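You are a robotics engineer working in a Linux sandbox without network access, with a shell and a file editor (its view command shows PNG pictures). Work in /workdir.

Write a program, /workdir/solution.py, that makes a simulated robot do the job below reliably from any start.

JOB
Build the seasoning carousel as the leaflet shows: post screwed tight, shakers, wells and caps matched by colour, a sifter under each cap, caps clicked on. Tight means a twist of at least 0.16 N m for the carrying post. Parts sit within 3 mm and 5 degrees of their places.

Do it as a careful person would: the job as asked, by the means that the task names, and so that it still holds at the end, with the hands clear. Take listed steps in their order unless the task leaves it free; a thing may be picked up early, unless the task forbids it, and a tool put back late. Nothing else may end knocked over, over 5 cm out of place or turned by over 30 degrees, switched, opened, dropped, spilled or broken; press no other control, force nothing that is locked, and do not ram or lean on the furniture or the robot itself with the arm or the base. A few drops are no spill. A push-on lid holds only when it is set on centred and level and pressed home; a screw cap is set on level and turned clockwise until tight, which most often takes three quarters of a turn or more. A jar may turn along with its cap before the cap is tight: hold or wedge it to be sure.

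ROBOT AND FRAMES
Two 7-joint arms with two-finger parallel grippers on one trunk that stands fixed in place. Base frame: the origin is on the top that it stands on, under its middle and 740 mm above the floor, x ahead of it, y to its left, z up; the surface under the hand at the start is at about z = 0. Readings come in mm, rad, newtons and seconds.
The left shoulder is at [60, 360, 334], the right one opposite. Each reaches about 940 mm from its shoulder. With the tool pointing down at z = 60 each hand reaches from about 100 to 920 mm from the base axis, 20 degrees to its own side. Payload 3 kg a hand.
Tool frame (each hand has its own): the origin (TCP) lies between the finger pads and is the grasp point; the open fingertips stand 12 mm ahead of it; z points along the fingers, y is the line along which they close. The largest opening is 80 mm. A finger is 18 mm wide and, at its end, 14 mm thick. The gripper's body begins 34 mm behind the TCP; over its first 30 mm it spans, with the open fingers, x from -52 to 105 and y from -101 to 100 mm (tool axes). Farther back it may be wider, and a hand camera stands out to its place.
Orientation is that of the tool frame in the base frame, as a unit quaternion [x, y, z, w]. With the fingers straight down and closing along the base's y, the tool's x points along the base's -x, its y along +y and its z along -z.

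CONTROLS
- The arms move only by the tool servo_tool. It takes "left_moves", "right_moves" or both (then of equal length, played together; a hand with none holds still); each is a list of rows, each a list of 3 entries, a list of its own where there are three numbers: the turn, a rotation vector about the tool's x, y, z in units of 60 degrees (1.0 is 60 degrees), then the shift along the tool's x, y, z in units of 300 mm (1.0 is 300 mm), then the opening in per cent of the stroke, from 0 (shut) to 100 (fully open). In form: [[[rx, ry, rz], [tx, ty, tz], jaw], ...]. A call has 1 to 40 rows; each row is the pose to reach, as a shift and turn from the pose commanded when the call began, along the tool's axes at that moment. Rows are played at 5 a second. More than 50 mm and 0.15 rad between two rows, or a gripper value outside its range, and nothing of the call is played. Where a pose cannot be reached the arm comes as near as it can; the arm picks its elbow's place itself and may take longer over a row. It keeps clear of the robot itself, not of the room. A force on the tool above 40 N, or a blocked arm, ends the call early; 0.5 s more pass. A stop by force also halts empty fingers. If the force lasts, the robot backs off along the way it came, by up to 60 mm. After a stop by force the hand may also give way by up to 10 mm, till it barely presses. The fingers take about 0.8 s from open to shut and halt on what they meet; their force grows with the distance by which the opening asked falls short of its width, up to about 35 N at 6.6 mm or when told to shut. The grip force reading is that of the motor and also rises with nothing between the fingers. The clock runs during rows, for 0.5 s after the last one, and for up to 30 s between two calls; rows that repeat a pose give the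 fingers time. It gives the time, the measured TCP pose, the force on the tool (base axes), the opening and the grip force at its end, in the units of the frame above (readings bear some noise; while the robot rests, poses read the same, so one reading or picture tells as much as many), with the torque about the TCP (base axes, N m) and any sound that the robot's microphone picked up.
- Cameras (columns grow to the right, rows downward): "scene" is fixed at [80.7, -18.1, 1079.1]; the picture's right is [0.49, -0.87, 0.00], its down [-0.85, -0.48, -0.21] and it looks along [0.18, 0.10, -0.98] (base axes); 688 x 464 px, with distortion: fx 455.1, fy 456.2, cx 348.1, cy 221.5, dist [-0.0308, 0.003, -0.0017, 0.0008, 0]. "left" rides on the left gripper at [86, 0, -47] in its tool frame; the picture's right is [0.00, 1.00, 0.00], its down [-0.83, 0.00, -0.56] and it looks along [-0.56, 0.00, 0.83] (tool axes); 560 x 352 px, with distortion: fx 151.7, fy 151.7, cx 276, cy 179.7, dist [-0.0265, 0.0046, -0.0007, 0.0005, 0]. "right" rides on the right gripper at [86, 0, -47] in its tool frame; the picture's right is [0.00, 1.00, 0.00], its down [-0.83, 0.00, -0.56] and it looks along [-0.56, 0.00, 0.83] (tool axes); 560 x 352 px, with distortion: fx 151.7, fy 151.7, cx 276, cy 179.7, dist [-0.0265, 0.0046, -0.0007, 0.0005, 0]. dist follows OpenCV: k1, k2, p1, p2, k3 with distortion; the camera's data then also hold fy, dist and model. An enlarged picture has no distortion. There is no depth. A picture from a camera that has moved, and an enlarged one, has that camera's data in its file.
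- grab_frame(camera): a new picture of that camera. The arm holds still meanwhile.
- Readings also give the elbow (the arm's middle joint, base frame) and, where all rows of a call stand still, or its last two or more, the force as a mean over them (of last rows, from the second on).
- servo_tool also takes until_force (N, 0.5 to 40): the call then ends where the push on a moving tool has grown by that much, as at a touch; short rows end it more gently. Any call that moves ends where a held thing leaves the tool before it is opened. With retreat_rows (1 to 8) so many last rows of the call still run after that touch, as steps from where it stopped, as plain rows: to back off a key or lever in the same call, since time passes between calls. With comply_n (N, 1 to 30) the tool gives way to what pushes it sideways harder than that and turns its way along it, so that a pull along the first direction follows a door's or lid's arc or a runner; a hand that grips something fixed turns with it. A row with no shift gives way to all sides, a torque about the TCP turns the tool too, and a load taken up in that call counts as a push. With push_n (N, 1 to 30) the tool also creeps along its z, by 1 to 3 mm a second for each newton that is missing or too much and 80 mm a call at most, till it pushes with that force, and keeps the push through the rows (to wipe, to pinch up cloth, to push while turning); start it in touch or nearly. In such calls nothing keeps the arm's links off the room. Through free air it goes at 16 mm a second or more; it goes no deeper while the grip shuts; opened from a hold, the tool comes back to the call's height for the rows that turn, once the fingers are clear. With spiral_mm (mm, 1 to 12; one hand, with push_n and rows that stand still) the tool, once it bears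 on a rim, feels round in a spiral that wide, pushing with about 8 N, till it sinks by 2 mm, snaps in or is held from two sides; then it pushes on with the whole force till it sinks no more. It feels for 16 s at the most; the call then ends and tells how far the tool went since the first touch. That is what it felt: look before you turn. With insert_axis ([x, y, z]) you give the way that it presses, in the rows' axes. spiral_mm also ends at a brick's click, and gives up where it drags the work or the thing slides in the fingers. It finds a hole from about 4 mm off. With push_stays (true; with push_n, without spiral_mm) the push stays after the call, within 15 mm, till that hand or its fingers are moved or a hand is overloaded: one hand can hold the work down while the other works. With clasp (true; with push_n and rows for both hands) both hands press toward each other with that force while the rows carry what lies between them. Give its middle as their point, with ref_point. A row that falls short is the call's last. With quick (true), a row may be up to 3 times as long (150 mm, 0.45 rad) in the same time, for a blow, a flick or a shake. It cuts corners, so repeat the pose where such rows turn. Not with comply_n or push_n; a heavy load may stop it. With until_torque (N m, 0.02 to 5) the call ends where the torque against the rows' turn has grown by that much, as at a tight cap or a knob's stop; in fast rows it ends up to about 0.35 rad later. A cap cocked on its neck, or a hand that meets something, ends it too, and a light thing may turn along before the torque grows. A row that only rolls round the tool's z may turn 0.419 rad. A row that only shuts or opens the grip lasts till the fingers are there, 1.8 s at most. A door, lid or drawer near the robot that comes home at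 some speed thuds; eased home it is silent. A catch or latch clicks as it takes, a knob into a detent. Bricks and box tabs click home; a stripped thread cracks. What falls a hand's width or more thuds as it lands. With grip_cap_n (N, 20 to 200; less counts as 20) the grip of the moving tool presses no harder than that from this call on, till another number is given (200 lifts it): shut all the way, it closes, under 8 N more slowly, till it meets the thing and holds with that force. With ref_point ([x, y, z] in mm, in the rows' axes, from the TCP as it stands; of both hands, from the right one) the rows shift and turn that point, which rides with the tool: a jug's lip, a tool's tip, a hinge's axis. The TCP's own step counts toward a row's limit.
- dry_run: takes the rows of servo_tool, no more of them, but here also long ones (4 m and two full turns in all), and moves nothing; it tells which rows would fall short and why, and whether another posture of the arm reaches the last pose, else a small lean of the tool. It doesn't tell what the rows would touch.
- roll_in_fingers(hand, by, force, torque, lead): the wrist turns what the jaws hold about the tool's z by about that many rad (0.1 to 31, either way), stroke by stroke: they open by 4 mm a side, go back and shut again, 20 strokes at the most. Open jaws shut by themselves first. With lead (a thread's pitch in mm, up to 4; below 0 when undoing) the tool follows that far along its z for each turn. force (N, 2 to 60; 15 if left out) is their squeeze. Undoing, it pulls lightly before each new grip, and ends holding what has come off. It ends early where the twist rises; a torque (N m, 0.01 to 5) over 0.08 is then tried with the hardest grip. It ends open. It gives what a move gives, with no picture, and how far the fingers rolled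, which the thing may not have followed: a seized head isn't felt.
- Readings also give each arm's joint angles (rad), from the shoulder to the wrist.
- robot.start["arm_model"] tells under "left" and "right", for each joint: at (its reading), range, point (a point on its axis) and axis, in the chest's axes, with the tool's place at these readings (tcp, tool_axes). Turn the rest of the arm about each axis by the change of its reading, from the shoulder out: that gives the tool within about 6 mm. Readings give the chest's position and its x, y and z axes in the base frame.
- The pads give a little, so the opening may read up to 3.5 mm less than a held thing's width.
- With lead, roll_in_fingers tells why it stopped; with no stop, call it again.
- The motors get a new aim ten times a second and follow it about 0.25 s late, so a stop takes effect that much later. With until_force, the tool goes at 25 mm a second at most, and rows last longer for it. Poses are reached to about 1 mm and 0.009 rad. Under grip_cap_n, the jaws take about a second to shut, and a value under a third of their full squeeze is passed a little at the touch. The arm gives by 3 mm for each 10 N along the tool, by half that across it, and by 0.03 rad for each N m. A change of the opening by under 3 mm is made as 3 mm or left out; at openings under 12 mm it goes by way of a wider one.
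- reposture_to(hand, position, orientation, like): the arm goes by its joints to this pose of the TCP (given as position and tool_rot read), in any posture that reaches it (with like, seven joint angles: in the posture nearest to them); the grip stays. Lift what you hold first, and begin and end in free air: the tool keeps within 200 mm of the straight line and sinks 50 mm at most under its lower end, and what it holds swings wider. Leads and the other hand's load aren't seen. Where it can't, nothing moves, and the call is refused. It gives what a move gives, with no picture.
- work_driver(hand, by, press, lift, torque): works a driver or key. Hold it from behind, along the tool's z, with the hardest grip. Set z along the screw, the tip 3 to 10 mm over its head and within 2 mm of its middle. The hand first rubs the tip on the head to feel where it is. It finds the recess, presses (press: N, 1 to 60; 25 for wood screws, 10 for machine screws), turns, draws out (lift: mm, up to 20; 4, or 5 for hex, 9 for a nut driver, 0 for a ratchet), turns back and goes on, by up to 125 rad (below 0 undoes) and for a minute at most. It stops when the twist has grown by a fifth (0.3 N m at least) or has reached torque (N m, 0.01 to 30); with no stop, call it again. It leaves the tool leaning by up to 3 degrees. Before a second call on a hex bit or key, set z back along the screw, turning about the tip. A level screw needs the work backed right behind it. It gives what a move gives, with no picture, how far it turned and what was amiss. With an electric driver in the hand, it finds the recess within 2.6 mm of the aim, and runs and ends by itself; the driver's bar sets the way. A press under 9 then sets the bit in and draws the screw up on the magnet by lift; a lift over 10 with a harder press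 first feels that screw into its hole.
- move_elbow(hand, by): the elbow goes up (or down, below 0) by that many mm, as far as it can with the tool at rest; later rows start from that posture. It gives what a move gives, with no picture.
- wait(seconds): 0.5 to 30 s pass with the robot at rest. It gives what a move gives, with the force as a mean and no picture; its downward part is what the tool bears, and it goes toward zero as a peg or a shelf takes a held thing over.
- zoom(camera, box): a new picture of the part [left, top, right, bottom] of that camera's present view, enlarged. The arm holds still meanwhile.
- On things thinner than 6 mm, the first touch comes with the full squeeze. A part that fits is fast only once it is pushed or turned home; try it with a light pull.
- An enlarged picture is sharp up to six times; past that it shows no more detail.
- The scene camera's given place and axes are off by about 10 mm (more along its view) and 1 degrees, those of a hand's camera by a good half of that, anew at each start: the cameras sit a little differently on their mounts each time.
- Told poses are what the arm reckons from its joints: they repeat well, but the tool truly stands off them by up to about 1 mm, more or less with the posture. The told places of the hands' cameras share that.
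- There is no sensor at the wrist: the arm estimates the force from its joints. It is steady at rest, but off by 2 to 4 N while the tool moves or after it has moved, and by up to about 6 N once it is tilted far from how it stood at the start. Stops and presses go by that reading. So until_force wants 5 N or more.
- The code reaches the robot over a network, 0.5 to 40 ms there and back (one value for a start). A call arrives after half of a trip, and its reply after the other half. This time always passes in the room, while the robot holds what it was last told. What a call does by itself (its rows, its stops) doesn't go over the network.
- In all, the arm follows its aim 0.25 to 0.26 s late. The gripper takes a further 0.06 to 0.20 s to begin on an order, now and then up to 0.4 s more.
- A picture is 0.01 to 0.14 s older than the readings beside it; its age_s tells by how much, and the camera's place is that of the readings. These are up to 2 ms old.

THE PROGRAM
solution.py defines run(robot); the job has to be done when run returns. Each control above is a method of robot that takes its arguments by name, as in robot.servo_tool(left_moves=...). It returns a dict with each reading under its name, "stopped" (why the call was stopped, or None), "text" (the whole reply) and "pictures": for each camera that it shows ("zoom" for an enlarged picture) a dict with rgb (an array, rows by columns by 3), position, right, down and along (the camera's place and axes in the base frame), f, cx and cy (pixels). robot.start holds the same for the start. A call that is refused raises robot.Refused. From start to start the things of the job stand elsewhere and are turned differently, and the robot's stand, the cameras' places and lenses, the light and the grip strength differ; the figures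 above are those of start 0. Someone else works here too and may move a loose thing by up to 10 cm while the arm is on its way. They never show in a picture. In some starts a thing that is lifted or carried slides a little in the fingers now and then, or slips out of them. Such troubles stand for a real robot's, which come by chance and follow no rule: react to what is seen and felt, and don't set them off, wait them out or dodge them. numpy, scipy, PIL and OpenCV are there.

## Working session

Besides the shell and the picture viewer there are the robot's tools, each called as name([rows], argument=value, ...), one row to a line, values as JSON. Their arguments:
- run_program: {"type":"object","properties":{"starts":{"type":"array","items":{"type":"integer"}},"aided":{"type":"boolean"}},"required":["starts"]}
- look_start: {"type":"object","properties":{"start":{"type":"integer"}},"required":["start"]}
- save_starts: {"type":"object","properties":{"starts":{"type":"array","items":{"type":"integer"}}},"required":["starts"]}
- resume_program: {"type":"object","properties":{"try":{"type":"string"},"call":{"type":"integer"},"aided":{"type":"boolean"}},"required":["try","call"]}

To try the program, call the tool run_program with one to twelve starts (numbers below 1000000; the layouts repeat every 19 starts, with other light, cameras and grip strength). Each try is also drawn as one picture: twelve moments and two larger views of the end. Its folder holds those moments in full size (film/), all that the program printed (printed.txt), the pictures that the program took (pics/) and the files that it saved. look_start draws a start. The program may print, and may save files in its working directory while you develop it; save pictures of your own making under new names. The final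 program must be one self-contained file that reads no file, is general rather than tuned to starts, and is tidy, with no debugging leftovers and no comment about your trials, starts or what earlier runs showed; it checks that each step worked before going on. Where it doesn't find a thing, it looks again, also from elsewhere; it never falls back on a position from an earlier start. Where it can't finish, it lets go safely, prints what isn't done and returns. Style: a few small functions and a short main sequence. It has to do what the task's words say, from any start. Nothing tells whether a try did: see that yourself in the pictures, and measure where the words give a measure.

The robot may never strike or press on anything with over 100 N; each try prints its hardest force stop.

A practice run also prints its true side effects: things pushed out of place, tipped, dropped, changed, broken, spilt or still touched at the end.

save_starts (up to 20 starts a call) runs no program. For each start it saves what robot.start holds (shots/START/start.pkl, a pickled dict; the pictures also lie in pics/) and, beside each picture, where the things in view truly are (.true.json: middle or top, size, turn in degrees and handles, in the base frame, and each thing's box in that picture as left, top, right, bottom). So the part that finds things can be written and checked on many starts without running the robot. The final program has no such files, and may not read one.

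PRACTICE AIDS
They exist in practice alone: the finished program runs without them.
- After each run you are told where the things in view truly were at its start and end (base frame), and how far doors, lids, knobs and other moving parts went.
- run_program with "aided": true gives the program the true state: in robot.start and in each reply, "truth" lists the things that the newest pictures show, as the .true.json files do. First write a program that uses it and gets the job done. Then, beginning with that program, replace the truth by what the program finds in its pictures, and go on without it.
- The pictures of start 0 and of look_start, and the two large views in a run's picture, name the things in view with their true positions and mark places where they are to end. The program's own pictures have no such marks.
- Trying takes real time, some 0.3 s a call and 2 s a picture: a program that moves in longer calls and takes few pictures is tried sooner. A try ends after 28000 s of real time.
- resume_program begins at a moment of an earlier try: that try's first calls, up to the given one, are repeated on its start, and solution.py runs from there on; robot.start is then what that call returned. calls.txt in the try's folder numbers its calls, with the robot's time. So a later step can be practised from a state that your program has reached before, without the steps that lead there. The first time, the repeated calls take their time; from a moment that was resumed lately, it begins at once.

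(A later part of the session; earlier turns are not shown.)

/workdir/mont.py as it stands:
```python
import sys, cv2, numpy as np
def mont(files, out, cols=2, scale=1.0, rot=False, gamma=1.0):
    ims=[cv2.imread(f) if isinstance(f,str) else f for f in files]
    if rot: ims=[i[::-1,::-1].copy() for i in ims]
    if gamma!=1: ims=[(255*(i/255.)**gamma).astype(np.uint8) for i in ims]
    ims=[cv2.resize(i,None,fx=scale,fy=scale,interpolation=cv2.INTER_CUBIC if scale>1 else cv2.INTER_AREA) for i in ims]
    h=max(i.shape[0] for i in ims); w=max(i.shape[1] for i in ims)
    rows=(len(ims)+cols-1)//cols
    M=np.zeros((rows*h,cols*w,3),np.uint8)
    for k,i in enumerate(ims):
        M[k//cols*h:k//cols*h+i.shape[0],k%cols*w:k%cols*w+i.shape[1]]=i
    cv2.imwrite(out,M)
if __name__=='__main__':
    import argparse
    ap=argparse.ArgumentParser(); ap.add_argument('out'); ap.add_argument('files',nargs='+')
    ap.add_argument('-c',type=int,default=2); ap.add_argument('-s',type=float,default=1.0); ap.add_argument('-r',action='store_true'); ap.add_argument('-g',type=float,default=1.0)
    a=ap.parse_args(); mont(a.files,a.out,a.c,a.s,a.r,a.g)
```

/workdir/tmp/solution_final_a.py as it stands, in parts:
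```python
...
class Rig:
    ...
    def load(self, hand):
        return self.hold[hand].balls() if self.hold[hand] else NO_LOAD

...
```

```bash
cd /workdir && cat src/i_hands.py; ./lg.sh 028_start122 150 - 2>/dev/null | grep -i "foot" | head -8; grep -i foot runs/023_start8/printed.txt | head -5
```

```text
# ---------------------------------------------------------------- handling

TOUCH, GUARD = 7.0, 12.0
CAP_SNAP = 2.0


def holds(rig, hand):
    return rig.hold[hand] is not None and -5 < rig.width(hand) - rig.hold[hand].part.kind.width < 2.5


def check_held(rig, hand):
    if rig.hold[hand] and not holds(rig, hand):
        rig.room.shaken = True
        raise Lost(f"the {rig.hold[hand].part} is not held")


def approach(rig, hand, point, axes):
    """A slow glide that is to meet nothing."""
    reply = rig.glide(hand, point, axes, 5.0, until_force=GUARD)
    check_held(rig, hand)
    if reply["stopped"]:
        raise Lost(f"the {hand} hand met something")
    if norm(rig.point(hand) - point) > 4:
        raise Trouble(f"the {hand} hand fell short")


@contextmanager
def close_work(rig, hand, postures):
    """Goes to a look stop; whatever happens then, the hand rises straight up and comes back there."""
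    park(rig, OTHER[hand])
    rig.shunned[hand].append(postures[0])
    travel(rig, hand, postures)
    check_held(rig, hand)
    stop, axes = rig.point(hand), rig.axes(hand)
    try:
        yield
        rig.shunned[hand].pop()
    finally:
        for _ in range(3):
            rise = stop[2] + BACK_OFF * axes[2, 2] - rig.point(hand)[2]
            if rise > 3:
                rig.glide(hand, rig.point(hand) + rise * UP, step=8.0)
        for _ in range(3):
            if norm(stop - rig.point(hand)) > 5:
                rig.glide(hand, stop, axes, 15.0)


def way_in(rig, hand, hold, base):
    """The tool's axes and its stops at and over a base, if the hand can glide there from where it is."""
    axes = tool_axes(rig.yaw(hand), hold.lean)
    run = glide_in(hand, rig.joints(hand)[None], hold, base, axes)
    arm, parts = glide_gaps(rig, hand, hold, run, keep=0.0)
    if arm[0] < -8 or parts[0] < -1:
        raise Trouble(f"no clear way in for the {hold.part}")
    return axes, *stops(hold, base, axes)[:2]


def hover(rig, hand, hold):
    """Brings the open fingers straight over a part; gives the tool's point and axes for the grip."""
    axes, grip, over = way_in(rig, hand, hold, hold.part.base)
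    rig.jaw[hand] = hold.part.kind.width + SPARE_GAP
    if norm(over - rig.point(hand)) > 1.5:
        approach(rig, hand, over, axes)
    return grip, axes


def grasp(rig, hand, hold):
    approach(rig, hand, *hover(rig, hand, hold))
    rig.set_jaw(hand, 0)
    rig.hold[hand] = hold
    try:
        check_held(rig, hand)
        if hold.part.kind in LOOSE_KINDS:
            rig.hold[hand] = mark_edges(*hold_picture(rig, hand))
    except Trouble:
        let_go(rig, hand)
        raise


def pick(rig, move):
    hand, part = move.hand, move.hold.part
    with close_work(rig, hand, [move.pick] * 2):
        look_at(rig, hand, part)
        hover(rig, hand, move.hold)
        look_at(rig, hand, part)
        grasp(rig, hand, move.hold)
        rig.room.parts.remove(part)
    check_held(rig, hand)


def held_base(rig, hand):
    return rig.point(hand) + rig.axes(hand) @ rig.hold[hand].base


def lower(rig, hand, base, beyond=4.0):
    """Takes the held part down to a base, and so far beyond, till it touches."""
    axes, grip, over = way_in(rig, hand, rig.hold[hand], base)
    approach(rig, hand, over, axes)
    rig.glide(hand, grip - beyond * UP, axes, 2.0, until_force=TOUCH)
    check_held(rig, hand)


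def feel_in(rig, hand, base):
    """Feels for the seat in a small spiral, and goes on down to a base."""
    rig.glide(hand, rig.point(hand), rest=2, push_n=8, spiral_mm=3, insert_axis=(-rig.axes(hand)[2]).tolist())
    rest = held_base(rig, hand)[2] - base[2]
    if rest > 1:
        rig.glide(hand, rig.point(hand) - (rest + 4) * UP, step=2.0, until_force=TOUCH)
    check_held(rig, hand)


def is_down(rig, hand, base):
    return held_base(rig, hand)[2] < base[2] + 2.5


def has_arrived(rig, hand, base):
    """Whether the held part is down at a base, as a new picture shows it."""
    look_at_hold(rig, hand)
    return is_down(rig, hand, base)


def let_go(rig, hand):
    """Opens the fingers; the part is taken to stay where it was held."""
    part = rig.hold[hand].part
    part.base = held_base(rig, hand)
    rig.set_jaw(hand, part.kind.width + SPARE_GAP)
    rig.hold[hand] = None
    if part not in rig.room.parts:
        rig.room.parts.append(part)


def slide_on(rig, hand, seat):
    lower(rig, hand, seat)
    if has_arrived(rig, hand, seat):
        return True
    feel_in(rig, hand, seat)
    return has_arrived(rig, hand, seat)


def thread_on(rig, hand, seat):
    """Tries the bearing at places round the spindle till it slips over the shoulder."""
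    for offset in [0, *1.1 * heading(np.arange(5) * 0.8 * np.pi)]:
        lower(rig, hand, seat + offset, 0.0)
        if has_arrived(rig, hand, seat):
            return True
    return False


def screw_on(rig, hand, seat):
    """Screws the post down tight; if it does not get there, it is unscrewed and held again."""
    lower(rig, hand, seat)
    rig.jaw[hand] = POST.width + SPARE_GAP
    for _ in range(3):
        if "torque asked" in rig.call("roll_in_fingers", hand=hand, by=31, force=20, torque=0.3, lead=1.25)["text"]:
            with suppress(Trouble):
                if has_arrived(rig, hand, seat):
                    return True
            break
    rig.call("roll_in_fingers", hand=hand, by=-31, force=40, lead=-1.25)
    rig.set_jaw(hand, 0)
    return False


def click_on(rig, hand, seat):
    """Presses the cap down till it snaps. The arm yields most along the tool, so it aims that way too."""
    snaps, rim = rig.snaps, seat + CAP_SNAP * UP
    lower(rig, hand, rim)
    if not is_down(rig, hand, rim):
        feel_in(rig, hand, rim)
    along = rig.axes(hand)[:, 2]
    press = along * -along[2] - UP
    for _ in range(12):
        if rig.snaps > snaps or not is_down(rig, hand, rim) or rig.read[hand + "_ft_force"][2] > 29:
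            break
        rig.glide(hand, rig.point(hand) + 1.5 * press / norm(press), rest=2)
        check_held(rig, hand)
    return rig.snaps > snaps


FITTINGS = {BEARING: thread_on, POST: screw_on, CAP: click_on}


def seat_of(room, kind, colour):
    """The mounted part that a kind goes on, and the base at which it is let go there."""
    under = room.find(kind.under, colour, mounted=True)[0]
    return under, under.base + (kind.rise + kind.drop) * UP


def mount(rig, move, colour):
    """Picks a part up and puts it in its seat. What is not fastened there is looked at once it is let go."""
    hand, part, kind = move.hand, move.hold.part, move.hold.part.kind
    under = seat_of(rig.room, kind, colour)[0]
    pick(rig, move)
    for _ in range(3):
        with close_work(rig, hand, [move.place] * 2):
            if kind is not TURNTABLE:
                look_at_seat(rig, hand, under)
            look_at_hold(rig, hand)
            if FITTINGS.get(kind, slide_on)(rig, hand, seat_of(rig.room, kind, colour)[1]):
                let_go(rig, hand)
                break
    else:
        raise Trouble(f"the {part} does not go into its seat")
    seat = under.base + kind.rise * UP
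    part.base = left = np.append(part.base[:2], seat[2])
    if kind not in (POST, CAP) and norm(look_at(rig, hand, part) - left) > 7:
        raise Lost(f"the {part} does not sit in its seat")
    part.colour, part.mounted = colour, True
    carry_along(rig.room, part, seat)


def put_down(rig, hand, spot, postures):
    """Sets the held part down at a spot on the table, or wherever it touches on the way down."""
    part = rig.hold[hand].part
    with close_work(rig, hand, postures):
        if rig.hold[hand].marks:
            with suppress(Trouble):
                look_at_hold(rig, hand)
        with suppress(Lost):
            lower(rig, hand, spot, 6.0)
        let_go(rig, hand)
    part.base = part.base * [1, 1, 0]
    look_at(rig, hand, part)


def plan_aside(rig, part, spots):
    """A move to the first of the spots that leaves the arm its margins, or that is in reach at all; and that spot."""
    plans = []
    for spot in spots:
        move = plan_move(rig, part, spot)
        if move and move.cost < TIGHT:
            return move, spot
        plans += [(move, spot)] if move else []
    if not plans:
        raise Trouble(f"the {part} cannot be set aside")
    return min(plans, key=lambda plan: plan[0].cost // TIGHT)


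def set_aside(rig, part, near, clear_of=()):
    """Moves a part to a bare place, and before it the parts that are in the way."""
    for other in blockers(rig, part, upright_takes(part)) if len(clear_of) < 2 else []:
        set_aside(rig, other, other.base, (*clear_of, part))
    move, spot = plan_aside(rig, part, free_spots(rig.room, part, near, clear_of))
    pick(rig, move)
    put_down(rig, move.hand, spot, [move.place] * 2)


def free_hand(rig, hand):
    """Sets down what a hand still holds, and opens it."""
    if holds(rig, hand):
        hold = rig.hold[hand]
        for spot in free_spots(rig.room, hold.part, rig.point(hand) * [1, 1, 0]):
            q, cost = reaches(rig, hand, hold, spot)
            if len(q):
                put_down(rig, hand, spot, q[np.argsort(cost + joint_distance(rig.joints(hand), q))][:20:4])
                break
        else:
            raise Trouble(f"there is no place to set the {hold.part} down")
    elif rig.hold[hand]:
        rig.hold[hand], rig.room.shaken, rig.room.surveyed = None, True, False
    if rig.jaw[hand] < FULL_GAP:
        rig.set_jaw(hand, FULL_GAP)


def make_room(rig):
    """Moves the parts that the carousel would cover or hem in, the tall ones first."""
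    for part in sorted(rig.room.loose(), key=lambda part: -part.kind.height):
        if part.kind is not TURNTABLE and hemmed_in(rig, part):
            set_aside(rig, part, (part.base + BETWEEN_ARMS) / 2)


def next_move(rig, kind, colour):
    """Plans a part's move to its seat; where that is awkward, the part is first brought nearer."""
    seat = seat_of(rig.room, kind, colour)[1]
    if not rig.room.find(kind, colour):
        raise Lost(f"no {kind.name} was found")
    part = min(rig.room.find(kind, colour), key=lambda part: norm(part.base - seat))
    move = plan_move(rig, part, seat)
    if not move or move.cost > (4.5 if norm(part.base - BETWEEN_ARMS) > 200 else TIGHT):
        set_aside(rig, part, BETWEEN_ARMS)
        move = plan_move(rig, part, seat)
    if not move:
        raise Trouble(f"the {part} cannot be brought to its seat")
    return move
```

```bash
cd /workdir && python - <<'P'
import glob
from mont import mont
fs=[sorted(glob.glob('runs/048_start%d/pics/*_zoom.png'%s))[-1] for s in range(1008,1020)]
print(fs)
import cv2
print(cv2.imread(fs[0]).shape)
mont(fs,'tmp/m.png',4,0.6)
P
```

```text
['runs/048_start1008/pics/826_zoom.png', 'runs/048_start1009/pics/868_zoom.png', 'runs/048_start1010/pics/785_zoom.png', 'runs/048_start1011/pics/815_zoom.png', 'runs/048_start1012/pics/770_zoom.png', 'runs/048_start1013/pics/810_zoom.png', 'runs/048_start1014/pics/774_zoom.png', 'runs/048_start1015/pics/828_zoom.png', 'runs/048_start1016/pics/738_zoom.png', 'runs/048_start1017/pics/955_zoom.png', 'runs/048_start1018/pics/807_zoom.png', 'runs/048_start1019/pics/866_zoom.png']
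(350, 560, 3)
```

View /workdir/tmp/m.png

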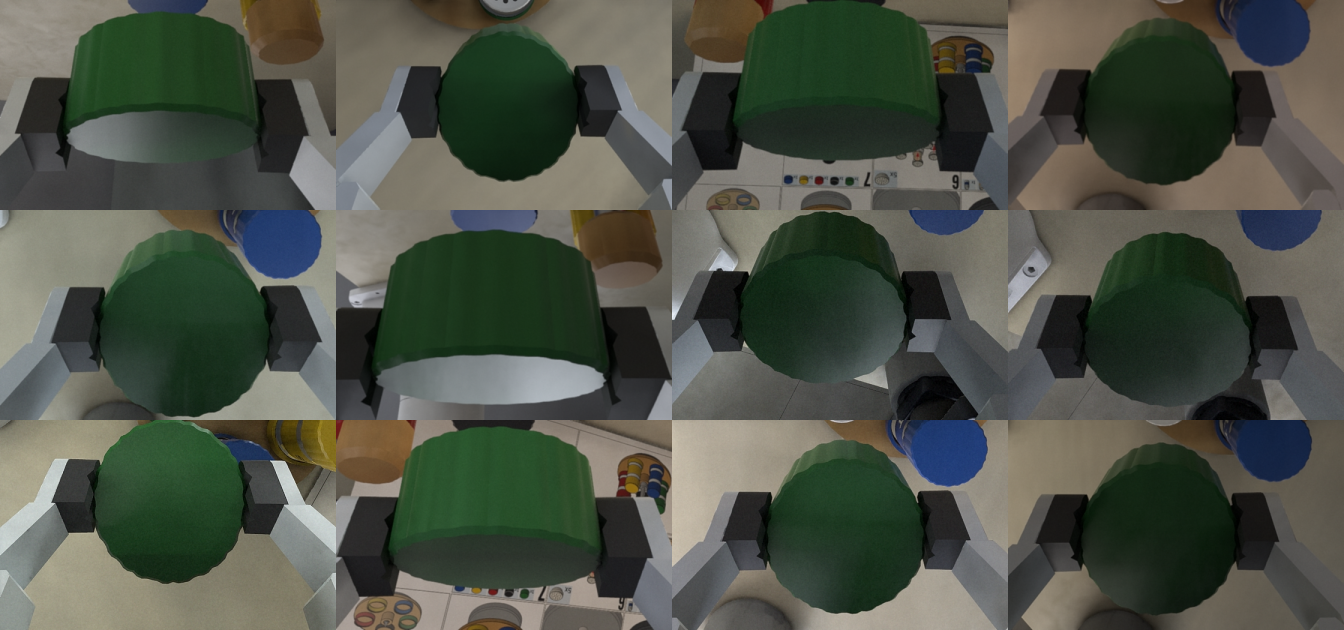

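```bash
cd /workdir && ls runs/048_start1015/film; ls runs/028_start122 | head; head -12 runs/028_start122/printed.txt | cut -c1-220; python - <<'P'
import json,glob
for s in range(19):
    for f in sorted(glob.glob('shots/%d/pics/*.true.json'%s)):
        d=json.load(open(f))
        items=d if isinstance(d,list) else d.get('things',d)
        got=[t['centre'] for t in items if isinstance(t,dict) and 'foot' in t.get('name','')]
        if got: print(s,got[0]); break
P
```

```text
00_0s.png
01_36s.png
02_74s.png
03_112s.png
04_183s.png
05_310s.png
06_384s.png
07_599s.png
08_820s.png
09_1019s.png
10_1193s.png
11_1365s.png
calls.txt
film
film.png
log.txt
ov
pics
printed.txt
solution.py
state00.pkl
state01.pkl
done
```

```bash
cd /workdir && cat mont.py; cat runs/048_start1015/pics/826_zoom.json; echo; python - <<'P'
import glob,cv2,numpy as np
tiles=[]
for s in range(1008,1020):
    im=cv2.imread('runs/048_start%d/film.png'%s)
    t=im[600:1000,640:1280].copy()
    cv2.putText(t,str(s),(5,25),0,.8,(255,255,255),2)
    tiles.append(t)
cv2.imwrite('tmp/m.png',np.vstack([np.hstack(tiles[k:k+3]) for k in range(0,12,3)]))
P
grep -n "^def \|^class " src/g_close.py; sed -n '/^def find_wells/,/^$/p;/^def look_at_seat/,/^$/p' src/*.py
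```

```text
import sys, cv2, numpy as np
def mont(files, out, cols=2, scale=1.0, rot=False, gamma=1.0):
    ims=[cv2.imread(f) if isinstance(f,str) else f for f in files]
    if rot: ims=[i[::-1,::-1].copy() for i in ims]
    if gamma!=1: ims=[(255*(i/255.)**gamma).astype(np.uint8) for i in ims]
    ims=[cv2.resize(i,None,fx=scale,fy=scale,interpolation=cv2.INTER_CUBIC if scale>1 else cv2.INTER_AREA) for i in ims]
    h=max(i.shape[0] for i in ims); w=max(i.shape[1] for i in ims)
    rows=(len(ims)+cols-1)//cols
    M=np.zeros((rows*h,cols*w,3),np.uint8)
    for k,i in enumerate(ims):
        M[k//cols*h:k//cols*h+i.shape[0],k%cols*w:k%cols*w+i.shape[1]]=i
    cv2.imwrite(out,M)
if __name__=='__main__':
    import argparse
    ap=argparse.ArgumentParser(); ap.add_argument('out'); ap.add_argument('files',nargs='+')
    ap.add_argument('-c',type=int,default=2); ap.add_argument('-s',type=float,default=1.0); ap.add_argument('-r',action='store_true'); ap.add_argument('-g',type=float,default=1.0)
    a=ap.parse_args(); mont(a.files,a.out,a.c,a.s,a.r,a.g)
{"position": [300.4, 246.1, 280.1], "right": [0.4964, -0.8682, -0.0039], "down": [-0.8178, -0.469, 0.3335], "along": [-0.2913, -0.1624, -0.9427], "f": 779.1, "cx": 274.9, "cy": 224.9, "age_s": 0.029}
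9:def locate(view, part, reach=12.0, rise=0.5):
22:def look_at(rig, hand, part):
27:def mark_edges(view, hold, point, axes):
41:def fit_hold(view, hold, point, axes):
64:def hold_picture(rig, hand):
71:def look_at_hold(rig, hand):
79:def well_places(views, table):
86:def find_wells(rig):
100:def carry_along(room, moved, was):
112:def look_at_seat(rig, hand, under):
def find_wells(rig):
    """Finds the wells of the mounted turntable and their colours."""
    table = rig.room.find(TURNTABLE, mounted=True)[0]
    hand = "left" if table.base[1] < 0 else "right"
    look_from(rig, hand, table.base, 300, [22, 10, 34])
    view = photograph(rig, hand, drum(table.base, TURNTABLE.radius + 20, TURNTABLE.height))
    locate(view, table)
    bases, score = well_places([view], table)
    if score < 0.3:
        raise Trouble("the wells were not found")
    colours = deal_colours([paint_of([view], WELL, base) for base in bases])
    rig.room.parts += [Part(WELL, base, colour, True) for base, colour in zip(bases, colours)]

def look_at_seat(rig, hand, under):
    """Measures the place of the mounted part that the next one goes on."""
    was = under.base
    look_at(rig, hand, under)
    carry_along(rig.room, under, was)
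```

View /workdir/tmp/m.png

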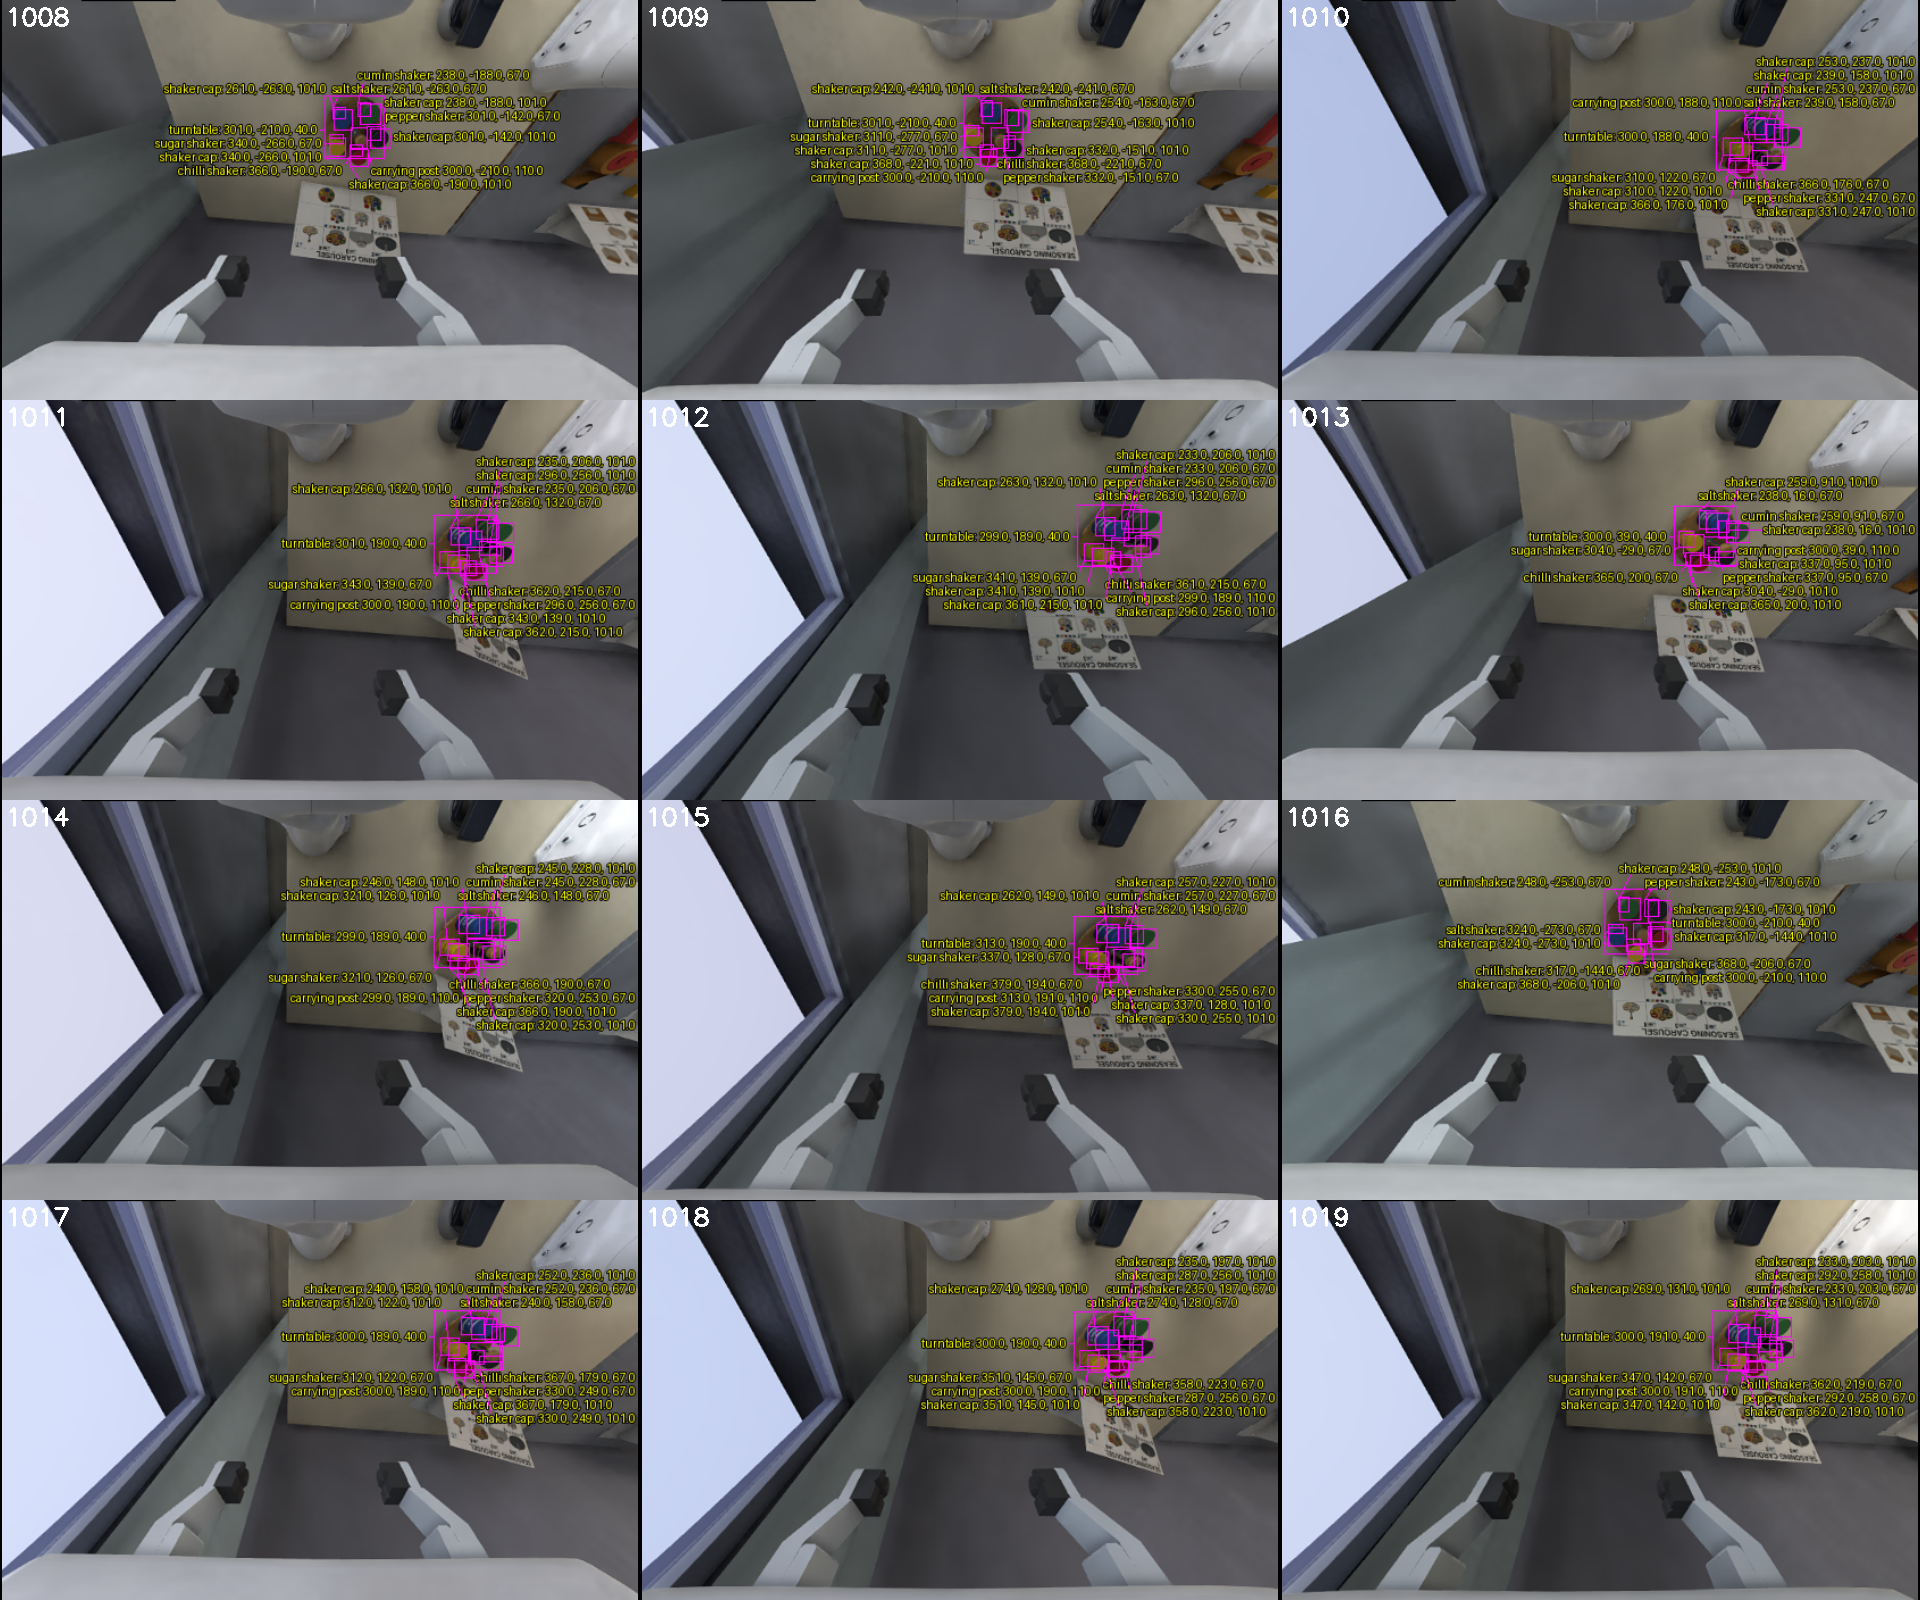

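```bash
cd /workdir && python - <<'P'
import numpy as np
R={1008:((301,-210,-37),[(261,-263),(340,-266),(366,-190),(301,-142),(238,-188)]),
1009:((301,-210,-63),[(242,-241),(311,-277),(368,-221),(332,-151),(254,-163)]),
1010:((300,188,-64),[(239,158),(310,122),(366,176),(331,247),(253,237)]),
1011:((301,190,-32),[(266,132),(343,139),(362,215),(296,256),(235,206)]),
1012:((299,189,-32),[(263,132),(341,139),(361,215),(296,256),(233,206)]),
1013:((300,39,-69),[(238,16),(304,-29),(365,20),(337,95),(259,91)]),
1014:((299,189,-53),[(246,148),(321,126),(366,190),(320,253),(245,228)]),
1015:((313,190,-51),[(262,149),(337,128),(379,194),(330,255),(257,227)]),
1016:((300,-210,22),[(324,-273),(368,-206),(317,-144),(243,-173),(248,-253)]),
1017:((300,189,-62),[(240,158),(312,122),(367,179),(330,249),(252,236)]),
1018:((300,190,-24),[(274,128),(351,145),(358,223),(287,256),(235,197)]),
1019:((300,191,-28),[(269,131),(347,142),(362,219),(292,258),(233,203)])}
for s,(t,sh) in R.items():
    d=np.array(sh)-t[:2]
    print(s,np.round((np.degrees(np.arctan2(d[:,1],d[:,0]))-t[2]+180)%360-180),np.round(np.hypot(*d.T),1))
P
grep -n "^WELL\|WELL_\|67" src/e_parts.py src/g_close.py | head
for s in $(seq 1008 1019); do echo "$s: $(awk '{print $4}' runs/048_start$s/calls.txt | sort | uniq -c | tr '\n' ' ' | tr -s ' ')"; done
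grep -h -i -c "stop\|left\|slip" runs/048_start1017/calls.txt; awk 'NF>4' runs/048_start1017/calls.txt | head
grep -i "foot" runs/028_start122/log.txt | head -6 | cut -c1-200; grep -i "turntable" runs/028_start122/log.txt | tail -4 | cut -c1-200
```

```text
1008 [ -90.  -18.   54.  127. -162.] [66.4 68.2 68.  68.  66.7]
1009 [ -89.  -19.   54.  125. -162.] [66.6 67.7 67.9 66.6 66.5]
1010 [ -90.  -17.   54.  126. -162.] [68.  66.8 67.1 66.6 67.9]
1011 [ -89.  -19.   54.  126. -162.] [67.7 66.1 65.9 66.2 67.9]
1012 [ -90.  -18.   55.  125. -162.] [67.4 65.3 67.2 67.1 68.2]
1013 [ -91.  -18.   53.  126. -163.] [66.1 68.1 67.7 67.1 66.2]
1014 [ -89.  -18.   54.  125. -163.] [67.  66.7 67.  67.4 66.6]
1015 [ -90.  -18.   54.  126. -162.] [65.4 66.5 66.1 67.2 67.1]
1016 [ -91.  -19.   54.  125. -162.] [67.4 68.1 68.2 68.  67.5]
1017 [ -91.  -18.   54.  125. -162.] [67.5 68.1 67.7 67.1 67.2]
1018 [ -89.  -17.   54.  125. -162.] [67.2 68.  66.7 67.3 65.4]
1019 [ -89.  -18.   52.  125. -162.] [67.5 67.9 68.  67.5 68.1]
src/e_parts.py:29:    [(70, 0, *NEAR), (70, 12, 0, 135), (67, 16, *ROUND), (8, 54.5, 0, 135), (3.6, 67.5, *FAR)], [(8, 18, 54)]))
src/e_parts.py:36:WELL = Kind("well", 5, [(27.5, 0, 20)], Outline(
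src/e_parts.py:54:WELL_CIRCLE = 67.0
src/g_close.py:81:    rings = table.base + WELL_CIRCLE * heading(np.radians(np.arange(360)))
1008:  199 reposture_to 2 roll_in_fingers 268 servo_tool 158 wait 158 zoom 
1009:  215 reposture_to 2 roll_in_fingers 267 servo_tool 169 wait 169 zoom 
1010:  194 reposture_to 2 roll_in_fingers 256 servo_tool 148 wait 148 zoom 
1011:  205 reposture_to 2 roll_in_fingers 266 servo_tool 152 wait 152 zoom 
1012:  183 reposture_to 2 roll_in_fingers 254 servo_tool 147 wait 147 zoom 
1013:  193 reposture_to 2 roll_in_fingers 259 servo_tool 157 wait 157 zoom 
1014:  183 reposture_to 2 roll_in_fingers 256 servo_tool 147 wait 147 zoom 
1015:  213 reposture_to 2 roll_in_fingers 255 servo_tool 161 wait 161 zoom 
1016:  177 reposture_to 2 roll_in_fingers 235 servo_tool 142 wait 142 zoom 
1017:  261 reposture_to 2 roll_in_fingers 289 servo_tool 178 wait 178 zoom 
1018:  189 reposture_to 2 roll_in_fingers 262 servo_tool 158 wait 158 zoom 
1019:  226 reposture_to 2 roll_in_fingers 266 servo_tool 166 wait 166 zoom 
0
 118   174  loc foot [300.1 190.   -0. ] d [-0.3  0.3 -0. ] q 0.42 #4
 176   270  hold turntable [0. 0. 0. 0.] at [299.9 189.9  25.1] q 0.76 #17 
 181   276  loc turntable [299.8 189.6  24.8] d [-0.2 -0.4 -0.2] q 0.59 #18
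 197   298  loc turntable [299.9 189.1  24.7] d [ 0.1 -0.5 -0.3] q 0.55 #22
 212   431  loc turntable [299.9 188.9  24.6] d [-0.1 -2.8 -0.4] q 0.50 #25
```

```bash
cd /workdir && cat src/c_rig.py | sed -n 1,140p; cat src/g_close.py | sed -n 1,80p; cat src/e_parts.py | sed -n 1,70p
```

```text
# ---------------------------------------------------------------- the robot

FULL_GAP = 80.0
PARKED = np.array([0.1, -1.0, 0.0, 2.2, 0.0, 1.9, 0.0])
NO_LOAD = np.zeros((0, 4))
Lens = namedtuple("Lens", "at axes focal centre size")


class Rig:
    """The robot with its last readings, its loads and its picture of the room."""

    def __init__(self, robot):
        self.robot, self.read, self.room = robot, dict(robot.start), Room()
        self.jaw = {hand: FULL_GAP for hand in HANDS}
        self.hold = {hand: None for hand in HANDS}
        self.mount = {hand: np.zeros(6) for hand in HANDS}
        self.lens = {hand: self.lens_of(hand, robot.start["pictures"][hand]) for hand in HANDS}
        self.snaps = 0
        self.shunned = {hand: [] for hand in HANDS}
        self.random = np.random.default_rng(0)

    def call(self, control, **arguments):
        try:
            reply = getattr(self.robot, control)(**arguments)
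        except self.robot.Refused as refusal:
            raise Trouble(f"{control} was refused: {refusal}") from None
        self.read.update(reply)
        self.snaps += any(line.startswith("heard") and "snap" in line for line in reply["text"].splitlines())
        return reply

    def lens_of(self, hand, picture):
        axes = np.array([picture[name] for name in ("right", "down", "along")]) @ self.axes(hand)
        return Lens((picture["position"] - self.point(hand)) @ self.axes(hand), axes, picture["f"],
                    np.array([picture["cx"], picture["cy"]]), picture["rgb"].shape[1::-1])

    def joints(self, hand):
        return np.array(self.read[hand + "_joint angles"])

    def width(self, hand):
        return self.read[hand + "_width"]

    def point(self, hand):
        return np.array(self.read[hand + "_position"])

    def axes(self, hand):
        return Rotation.from_quat(self.read[hand + "_tool_rot"]).as_matrix()

    def yaw(self, hand):
        across = self.axes(hand)[:, 1]
        return np.degrees(np.arctan2(across[0], -across[1]))

    def load(self, hand):
        return self.hold[hand].balls() if self.hold[hand] else NO_LOAD

    def rows(self, hand, point, axes=None, step=25.0, rest=0):
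        """Rows for a straight move of the tool."""
        now = self.axes(hand)
        shift = now.T @ (point - self.point(hand))
        swing = np.zeros(3) if axes is None else Rotation.from_matrix(now.T @ axes).as_rotvec()
        count = int(np.clip(np.ceil(max(norm(shift) / step, norm(swing) / 0.1)), 1, 40 - rest))
        shares = [*np.arange(1, count + 1) / count, *[1.0] * rest]
        opening = 100 * self.jaw[hand] / FULL_GAP
        return [[(s * swing * 3 / np.pi).tolist(), (s * shift / 300).tolist(), opening] for s in shares]

    def glide(self, hand, point, axes=None, step=25.0, rest=0, **options):
        return self.call("servo_tool", **{hand + "_moves": self.rows(hand, point, axes, step, rest)}, **options)

    def set_jaw(self, hand, gap, **options):
        self.jaw[hand] = gap
        return self.glide(hand, self.point(hand), rest=2, **options)

    def gaps(self, hand, q, gap=None, load=None, skip=(), keep=22.0, other=None):
        """For postures q: the room left round the arm, and the gap to the parts and the table.

        keep is how far the arm is to stay from itself; other is the other arm's posture.
        """
        def measure(some):
            centres, radii, link = place_balls(hand, some, extra)
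            moving, body = link >= 3, np.arange(len(link)) < len(BALLS)
            arm = np.minimum.reduce([
                np.minimum(self_gap(centres, radii, link), column_gap(*tool_pose(hand, some))) - keep,
                400 * (joint_room(some) - 0.03),
                ball_gap(centres[:, moving], radii[moving], others[0], other_radii) - 20,
                self.room.fixed_gap(centres[:, moving], radii[moving])])
            table = (centres[:, moving & body, 2] - radii[moving & body]).min(1) - self.room.clutter
            return arm, np.minimum(table, self.room.part_gap(centres[:, link >= 5], radii[link >= 5], skip))

        gap = self.width(hand) if gap is None else gap
        extra = np.concatenate([finger_balls(gap), self.load(hand) if load is None else load])
        other = self.joints(OTHER[hand]) if other is None else other
        others, other_radii, _ = place_balls(OTHER[hand], other[None], finger_balls(FULL_GAP))
        return in_chunks(measure, q, 100)


# ---------------------------------------------------------------- travel

MOST_TILT = 20.0


def joint_distance(a, b):
    return norm((a - b) * [1, 1, 0.8, 0.8, 0.5, 0.5, 0.3])


def joint_line(a, b, step):
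    return np.linspace(a, b, int(np.abs(b - a).max() / step) + 2)


def way_test(rig, hand, ends, tilt, load, other):
    """A test of postures on the way; it asks no more room than the two ends have."""
    def lowest(q):
        centres, radii, link = place_balls(hand, q, np.concatenate([finger_balls(FULL_GAP), load]))
        return (centres[:, link == 9, 2] - radii[link == 9]).min(1)

    arm, parts = rig.gaps(hand, ends, load=load, other=other)
    need = min(arm.min() - 3, 2), min(parts.min() - 3, 18), min(lowest(ends).min() - 3, max(80, 30 + rig.room.clutter))
    upright, last = tool_pose(hand, ends)[1][:, 2]
    tilt = min(tilt + np.degrees(np.arccos(min(upright @ last, 1))), 180)

    def passes(q):
        arm, parts = rig.gaps(hand, q, load=load, other=other)
        level = tool_pose(hand, q)[1][:, 2] @ upright >= np.cos(np.radians(tilt))
        return (arm > need[0]) & (parts > need[1]) & (lowest(q) > need[2]) & level
    return passes


def via_postures(rig, hand, ends, count=160):
    """Postures above and between the two ends, with the tool leaning as at either."""
    points, axes = tool_pose(hand, ends)
    share = rig.random.uniform(-0.2, 1.2, (count, 1)).clip(0, 1)
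    points = points[0] + share * (points[1] - points[0]) + rig.random.normal([40, 0, 90], [70, 70, 70], (count, 3))
    axes = turn(2, rig.random.normal(0, 1.2, count)) @ axes[(share[:, 0] > 0.5).astype(int)]
    q = postures(hand, points, axes, 24)[0]
    mixed = ends[0] + rig.random.uniform(0, 1, (count, 7)) * (ends[1] - ends[0])
    return np.concatenate([q, rig.random.normal(mixed, 0.25)])


def plan_way(rig, hand, start, goal, load, other=None):
    """Corner postures of a clear way by the joints, or None. A load is kept upright."""


# ---------------------------------------------------------------- looking closely

SLIDE_DOUBT = np.array([0.03, 0.04, 0.01, 0.01])
SLIDE_PROOF = 0.12


def locate(view, part, reach=12.0, rise=0.5):
    """Puts a part's base where the picture shows it, near where it was thought to be."""
    outline = part.kind.close_outline
    bases = around(part.base, reach, 1.5)
    bases = around(bases[outline_score(view, outline, bases, slack=1.2).argmax()], 2, 0.5)
    base = bases[outline_score(view, outline, bases, slack=0.4).argmax()]
    base, share = fit_outlines(lambda place: [(view, outline, place, UP)], base, [3, 3, rise], (1.2, 0.8, 0.6))
    if share < 0.5 * part.kind.least_score:
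        raise Lost(f"the {part} is not where it was")
    part.base = np.append(base[:2], part.base[2])
    return base


def look_at(rig, hand, part):
    view = photograph(rig, hand, drum(part.base, part.kind.radius + 20, part.kind.height))
    return locate(view, part)


def mark_edges(view, hold, point, axes):
    """The hold with those edges of its part that the picture shows, just where it shows them."""
    base, upright = point + axes @ hold.base, tool_axes(0, hold.lean) @ axes.T
    points, directions, shown = outline_points(hold.part.kind.close_outline, base[None], upright[2], view.eye, 2.5)
    points, directions = points[shown], directions[shown]
    pixels, normals = edge_lines(view, points, directions)
    edges, _ = edge_pixels(view, pixels, normals, 1.6 * view.scale(point))
    points = points + (edges - pixels) / view.scale(points)[:, None] @ view.axes[:2]
    clear = edge_match(view, points, directions, view.blur(point, 0.5)) > 0.5
    if clear.mean() < 0.25:
        raise Lost(f"the {hold.part} is not seen between the fingers")
    return replace(hold, marks=((points[clear] - base) @ upright.T, directions[clear] @ upright.T))


def fit_hold(view, hold, point, axes):
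    """How a part lies now in the fingers of a tool at a pose, and how well its marked edges fit there."""
    def slid(slides):
        upright = tool_axes(0, hold.lean + slides[:, 3])
        return hold.base + (pivot + slides[:, :3]) @ tool_axes(0, hold.lean) - pivot @ upright, upright

    def best(slides, slack):
        bases, upright = slid(slides)
        points, directions = (mark @ upright @ axes.T for mark in hold.marks)
        match = edge_match(view, point + bases[:, None] @ axes.T + points, directions, view.blur(point, slack)).mean(1)
        k = (match - norm(slides * SLIDE_DOUBT)).argmax()
        return slides[k], match[k]

    pivot = (hold.part.kind.tips + 8) * UP
    fine = grid(np.arange(-1.5, 1.6, 0.5), [-0.5, 0, 0.5], np.arange(-1.5, 1.6, 0.5), np.arange(-3, 3.1))
    rough, _ = best(grid(np.arange(-6, 6.1, 1.5), [0], np.arange(-15, 9.1, 1.5), np.arange(-15, 15.1, 3)), 1.0)
    slide, match = best(rough + fine, 0.5)
    staying = best(fine / 2, 0.5)[1]
    if match < staying + SLIDE_PROOF:
        return hold, staying
    return replace(hold, base=slid(slide[None])[0][0], lean=hold.lean + slide[3]), match


def hold_picture(rig, hand):
    """A picture of the held part, with its hold and the tool's pose."""
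    hold, point, axes = rig.hold[hand], rig.point(hand), rig.axes(hand)
    corners = (hold.balls()[:, None, :3] + 20 * np.r_[np.eye(3), -np.eye(3)]).reshape(-1, 3)
    return photograph(rig, hand, point + corners @ axes.T), hold, point, axes


def look_at_hold(rig, hand):
    """Measures whether the part has slid in the fingers since it was taken."""
    hold, match = fit_hold(*hold_picture(rig, hand))
    if match < 0.2:
        raise Trouble(f"the {hold.part} lies askew in the fingers")
    rig.hold[hand] = hold


def well_places(views, table):
    """The bases of a turntable's five wells, and how well the views show them."""


# ---------------------------------------------------------------- the parts

@dataclass(eq=False)
class Kind:
    name: str
    count: int
    solids: list              # (radius, bottom, top)
    outline: Outline
    least_score: float = 0.5  # of its outline, seen from afar
    paint: tuple = None       # (radius, height) of a ring that has its colour
    width: float = None       # where the fingers take it
    tips: float = None        # the fingertips' height on it
    most_lean: float = 90.0   # of the fingers on it (degrees)
    lift: float = None        # how far it goes straight up and down
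    under: "Kind" = None      # what it is mounted on
    rise: float = None        # its base over the base of that
    drop: float = 0.0         # how far over its seat it is let go
    settles: float = 0.0      # the tilt from which it falls back upright (degrees)
    details: tuple = ()       # rims that show only from near

    def __post_init__(self):
        self.radius, _, self.height = np.max(self.solids, 0)
        self.close_outline = Outline(self.outline.rims + list(self.details), self.outline.walls)


FOOT = Kind("foot", 1, [(70, 0, 16), (8, 0, 68)], Outline(
    [(70, 0, *NEAR), (70, 12, 0, 135), (67, 16, *ROUND), (8, 54.5, 0, 135), (3.6, 67.5, *FAR)], [(8, 18, 54)]))
BEARING = Kind("bearing", 1, [(26, 0, 9)], Outline(
    [(26, 9, *ROUND), (8.7, 8, *ROUND), (26, 3, 0, 70), (26, 6, 0, 70)], []),
    width=52, tips=1.5, lift=62, under=FOOT, rise=16, drop=7, settles=50)
TURNTABLE = Kind("turntable", 1, [(98, 0, 20), (17, 0, 30)], Outline(
    [(98, 8, *FAR), (98, 0, *NEAR), (17, 30, *ROUND), (8.5, 30, *ROUND)], []), 0.35,
    width=34, tips=11, most_lean=15, lift=53, under=FOOT, rise=25, settles=10)
WELL = Kind("well", 5, [(27.5, 0, 20)], Outline(
    [(27.5, 8, *NEAR), (27.5, 19.6, *FAR), (24, 19.3, *NEAR), (24, 8, 100, 180)], []), paint=(26, 20))
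POST = Kind("post", 1, [(12, 0, 82), (16, 82, 108)], Outline(
    [(13, 108, *ROUND), (16, 104.8, 0, 130), (15.9, 87.7, *NEAR), (12, 14, 0, 80), (12, 0, 0, 70)],
    [(16, 89, 104), (7, 18, 66), (12, 1, 13)]), 0.28,
    width=32, tips=86, most_lean=0, lift=30, under=TURNTABLE, rise=31)
SHAKER = Kind("shaker", 5, [(23, 0, 56), (20.5, 56, 68)], Outline(
    [(23.2, 17.7, 0, 82), (23.2, 45.8, 0, 82), (21.5, 51.9, *FAR), (17, 55.9, *ROUND), (23, 55.9, *ROUND)],
    [(23.2, 18, 45)]), 0.36, paint=(23.2, 31),
    width=46, tips=35, lift=41, under=WELL, rise=8, settles=10,
    details=((17, 68, *NEAR), (20.5, 68, *FAR), (20.5, 56, *NEAR), (21.5, 3, 0, 82), (23, 0, 0, 82)))
SIFTER = Kind("sifter", 5, [(20.5, 0, 15)], Outline([(20.5, 14.3, *FAR), (20.5, 8, *NEAR)], []),
              width=41, tips=8, lift=20, under=SHAKER, rise=60, settles=76,
              details=((19.6, 15, *NEAR), (20.5, 14.3, 0, 70), (1.75, 15, *ROUND), (16.5, 0.9, 0, 45)))
CAP = Kind("cap", 5, [(25, 0, 23)], Outline([(24.6, 22.3, *FAR), (24.6, 0, *NEAR)], [(24.7, 1, 22)]), paint=(16, 23),
           width=50, tips=7, lift=31, under=SIFTER, rise=-5, settles=36)
CAROUSEL = Kind("carousel", 1, [(98, 0, 45), (92, 45, 111), (16, 111, 164)], Outline([], []))
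LOOSE_KINDS = (BEARING, TURNTABLE, POST, SHAKER, SIFTER, CAP)
WELL_CIRCLE = 67.0

# Colours as (log red/green, log yellow/blue).
COLOURS = {"blue": (-0.2, -0.5), "yellow": (0.15, 0.95), "red": (0.8, 0.45),
           "black": (0.02, 0.05), "green": (-0.33, 0.22)}


@dataclass(eq=False)
class Part:
    """base is the middle of its underside; what is mounted over a well has that well's colour."""
    kind: Kind
    base: np.ndarray
    colour: str = ""
    mounted: bool = False

    def __str__(self):
        return f"{self.colour} {self.kind.name}".strip()
```

```bash
cd /workdir && python - <<'P'
import glob,json,cv2,numpy as np
from mont import mont
ims=[]
for f in sorted(glob.glob('runs/048_start1015/pics/*_zoom.json')):
    d=json.load(open(f)); im=cv2.imread(f[:-5]+'.png')
    A=np.array([d['right'],d['down'],d['along']]); p=np.array(d['position'])
    def pr(P):
        q=(P-p)@A.T; return q[...,:2]/q[...,2:]*d['f']+[d['cx'],d['cy']], q[...,2]
    c,z=pr(np.array([305,190,30.]))
    if z<=0 or not(0<c[0]<im.shape[1] and 0<c[1]<im.shape[0]): continue
    for x,col in((300,(0,255,0)),(313,(0,0,255))):
        u,_=pr(np.array([[x,190,0.],[x,190,68.]]))
        cv2.line(im,tuple(u[0].astype(int).tolist()),tuple(u[1].astype(int).tolist()),col,1)
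    n=f.split('/')[-1][:3]
    cv2.putText(im,n,(5,30),0,1,(0,255,255),2)
    ims.append((n,im))
print([n for n,_ in ims])
mont([i for _,i in ims[:20]],'tmp/m.png',4,0.7)
P
grep -n roll runs/048_start1015/calls.txt
```

```text
['006', '011', '020', '025', '029', '034', '039', '044', '048', '053', '068', '073', '078', '083', '087', '092', '097', '102', '109', '112', '116', '142', '156', '160', '163', '167', '173', '176', '179', '186', '196', '199', '203', '210', '215', '218', '226', '263', '266', '276', '280', '286', '302', '313', '320', '335', '341', '347', '352', '371', '373', '377', '383', '443', '465', '471', '476', '532', '543', '565', '576', '593', '604', '651', '658', '663', '684', '752', '792', '826']
271:271 519.4 s roll_in_fingers
272:272 567.9 s roll_in_fingers
```

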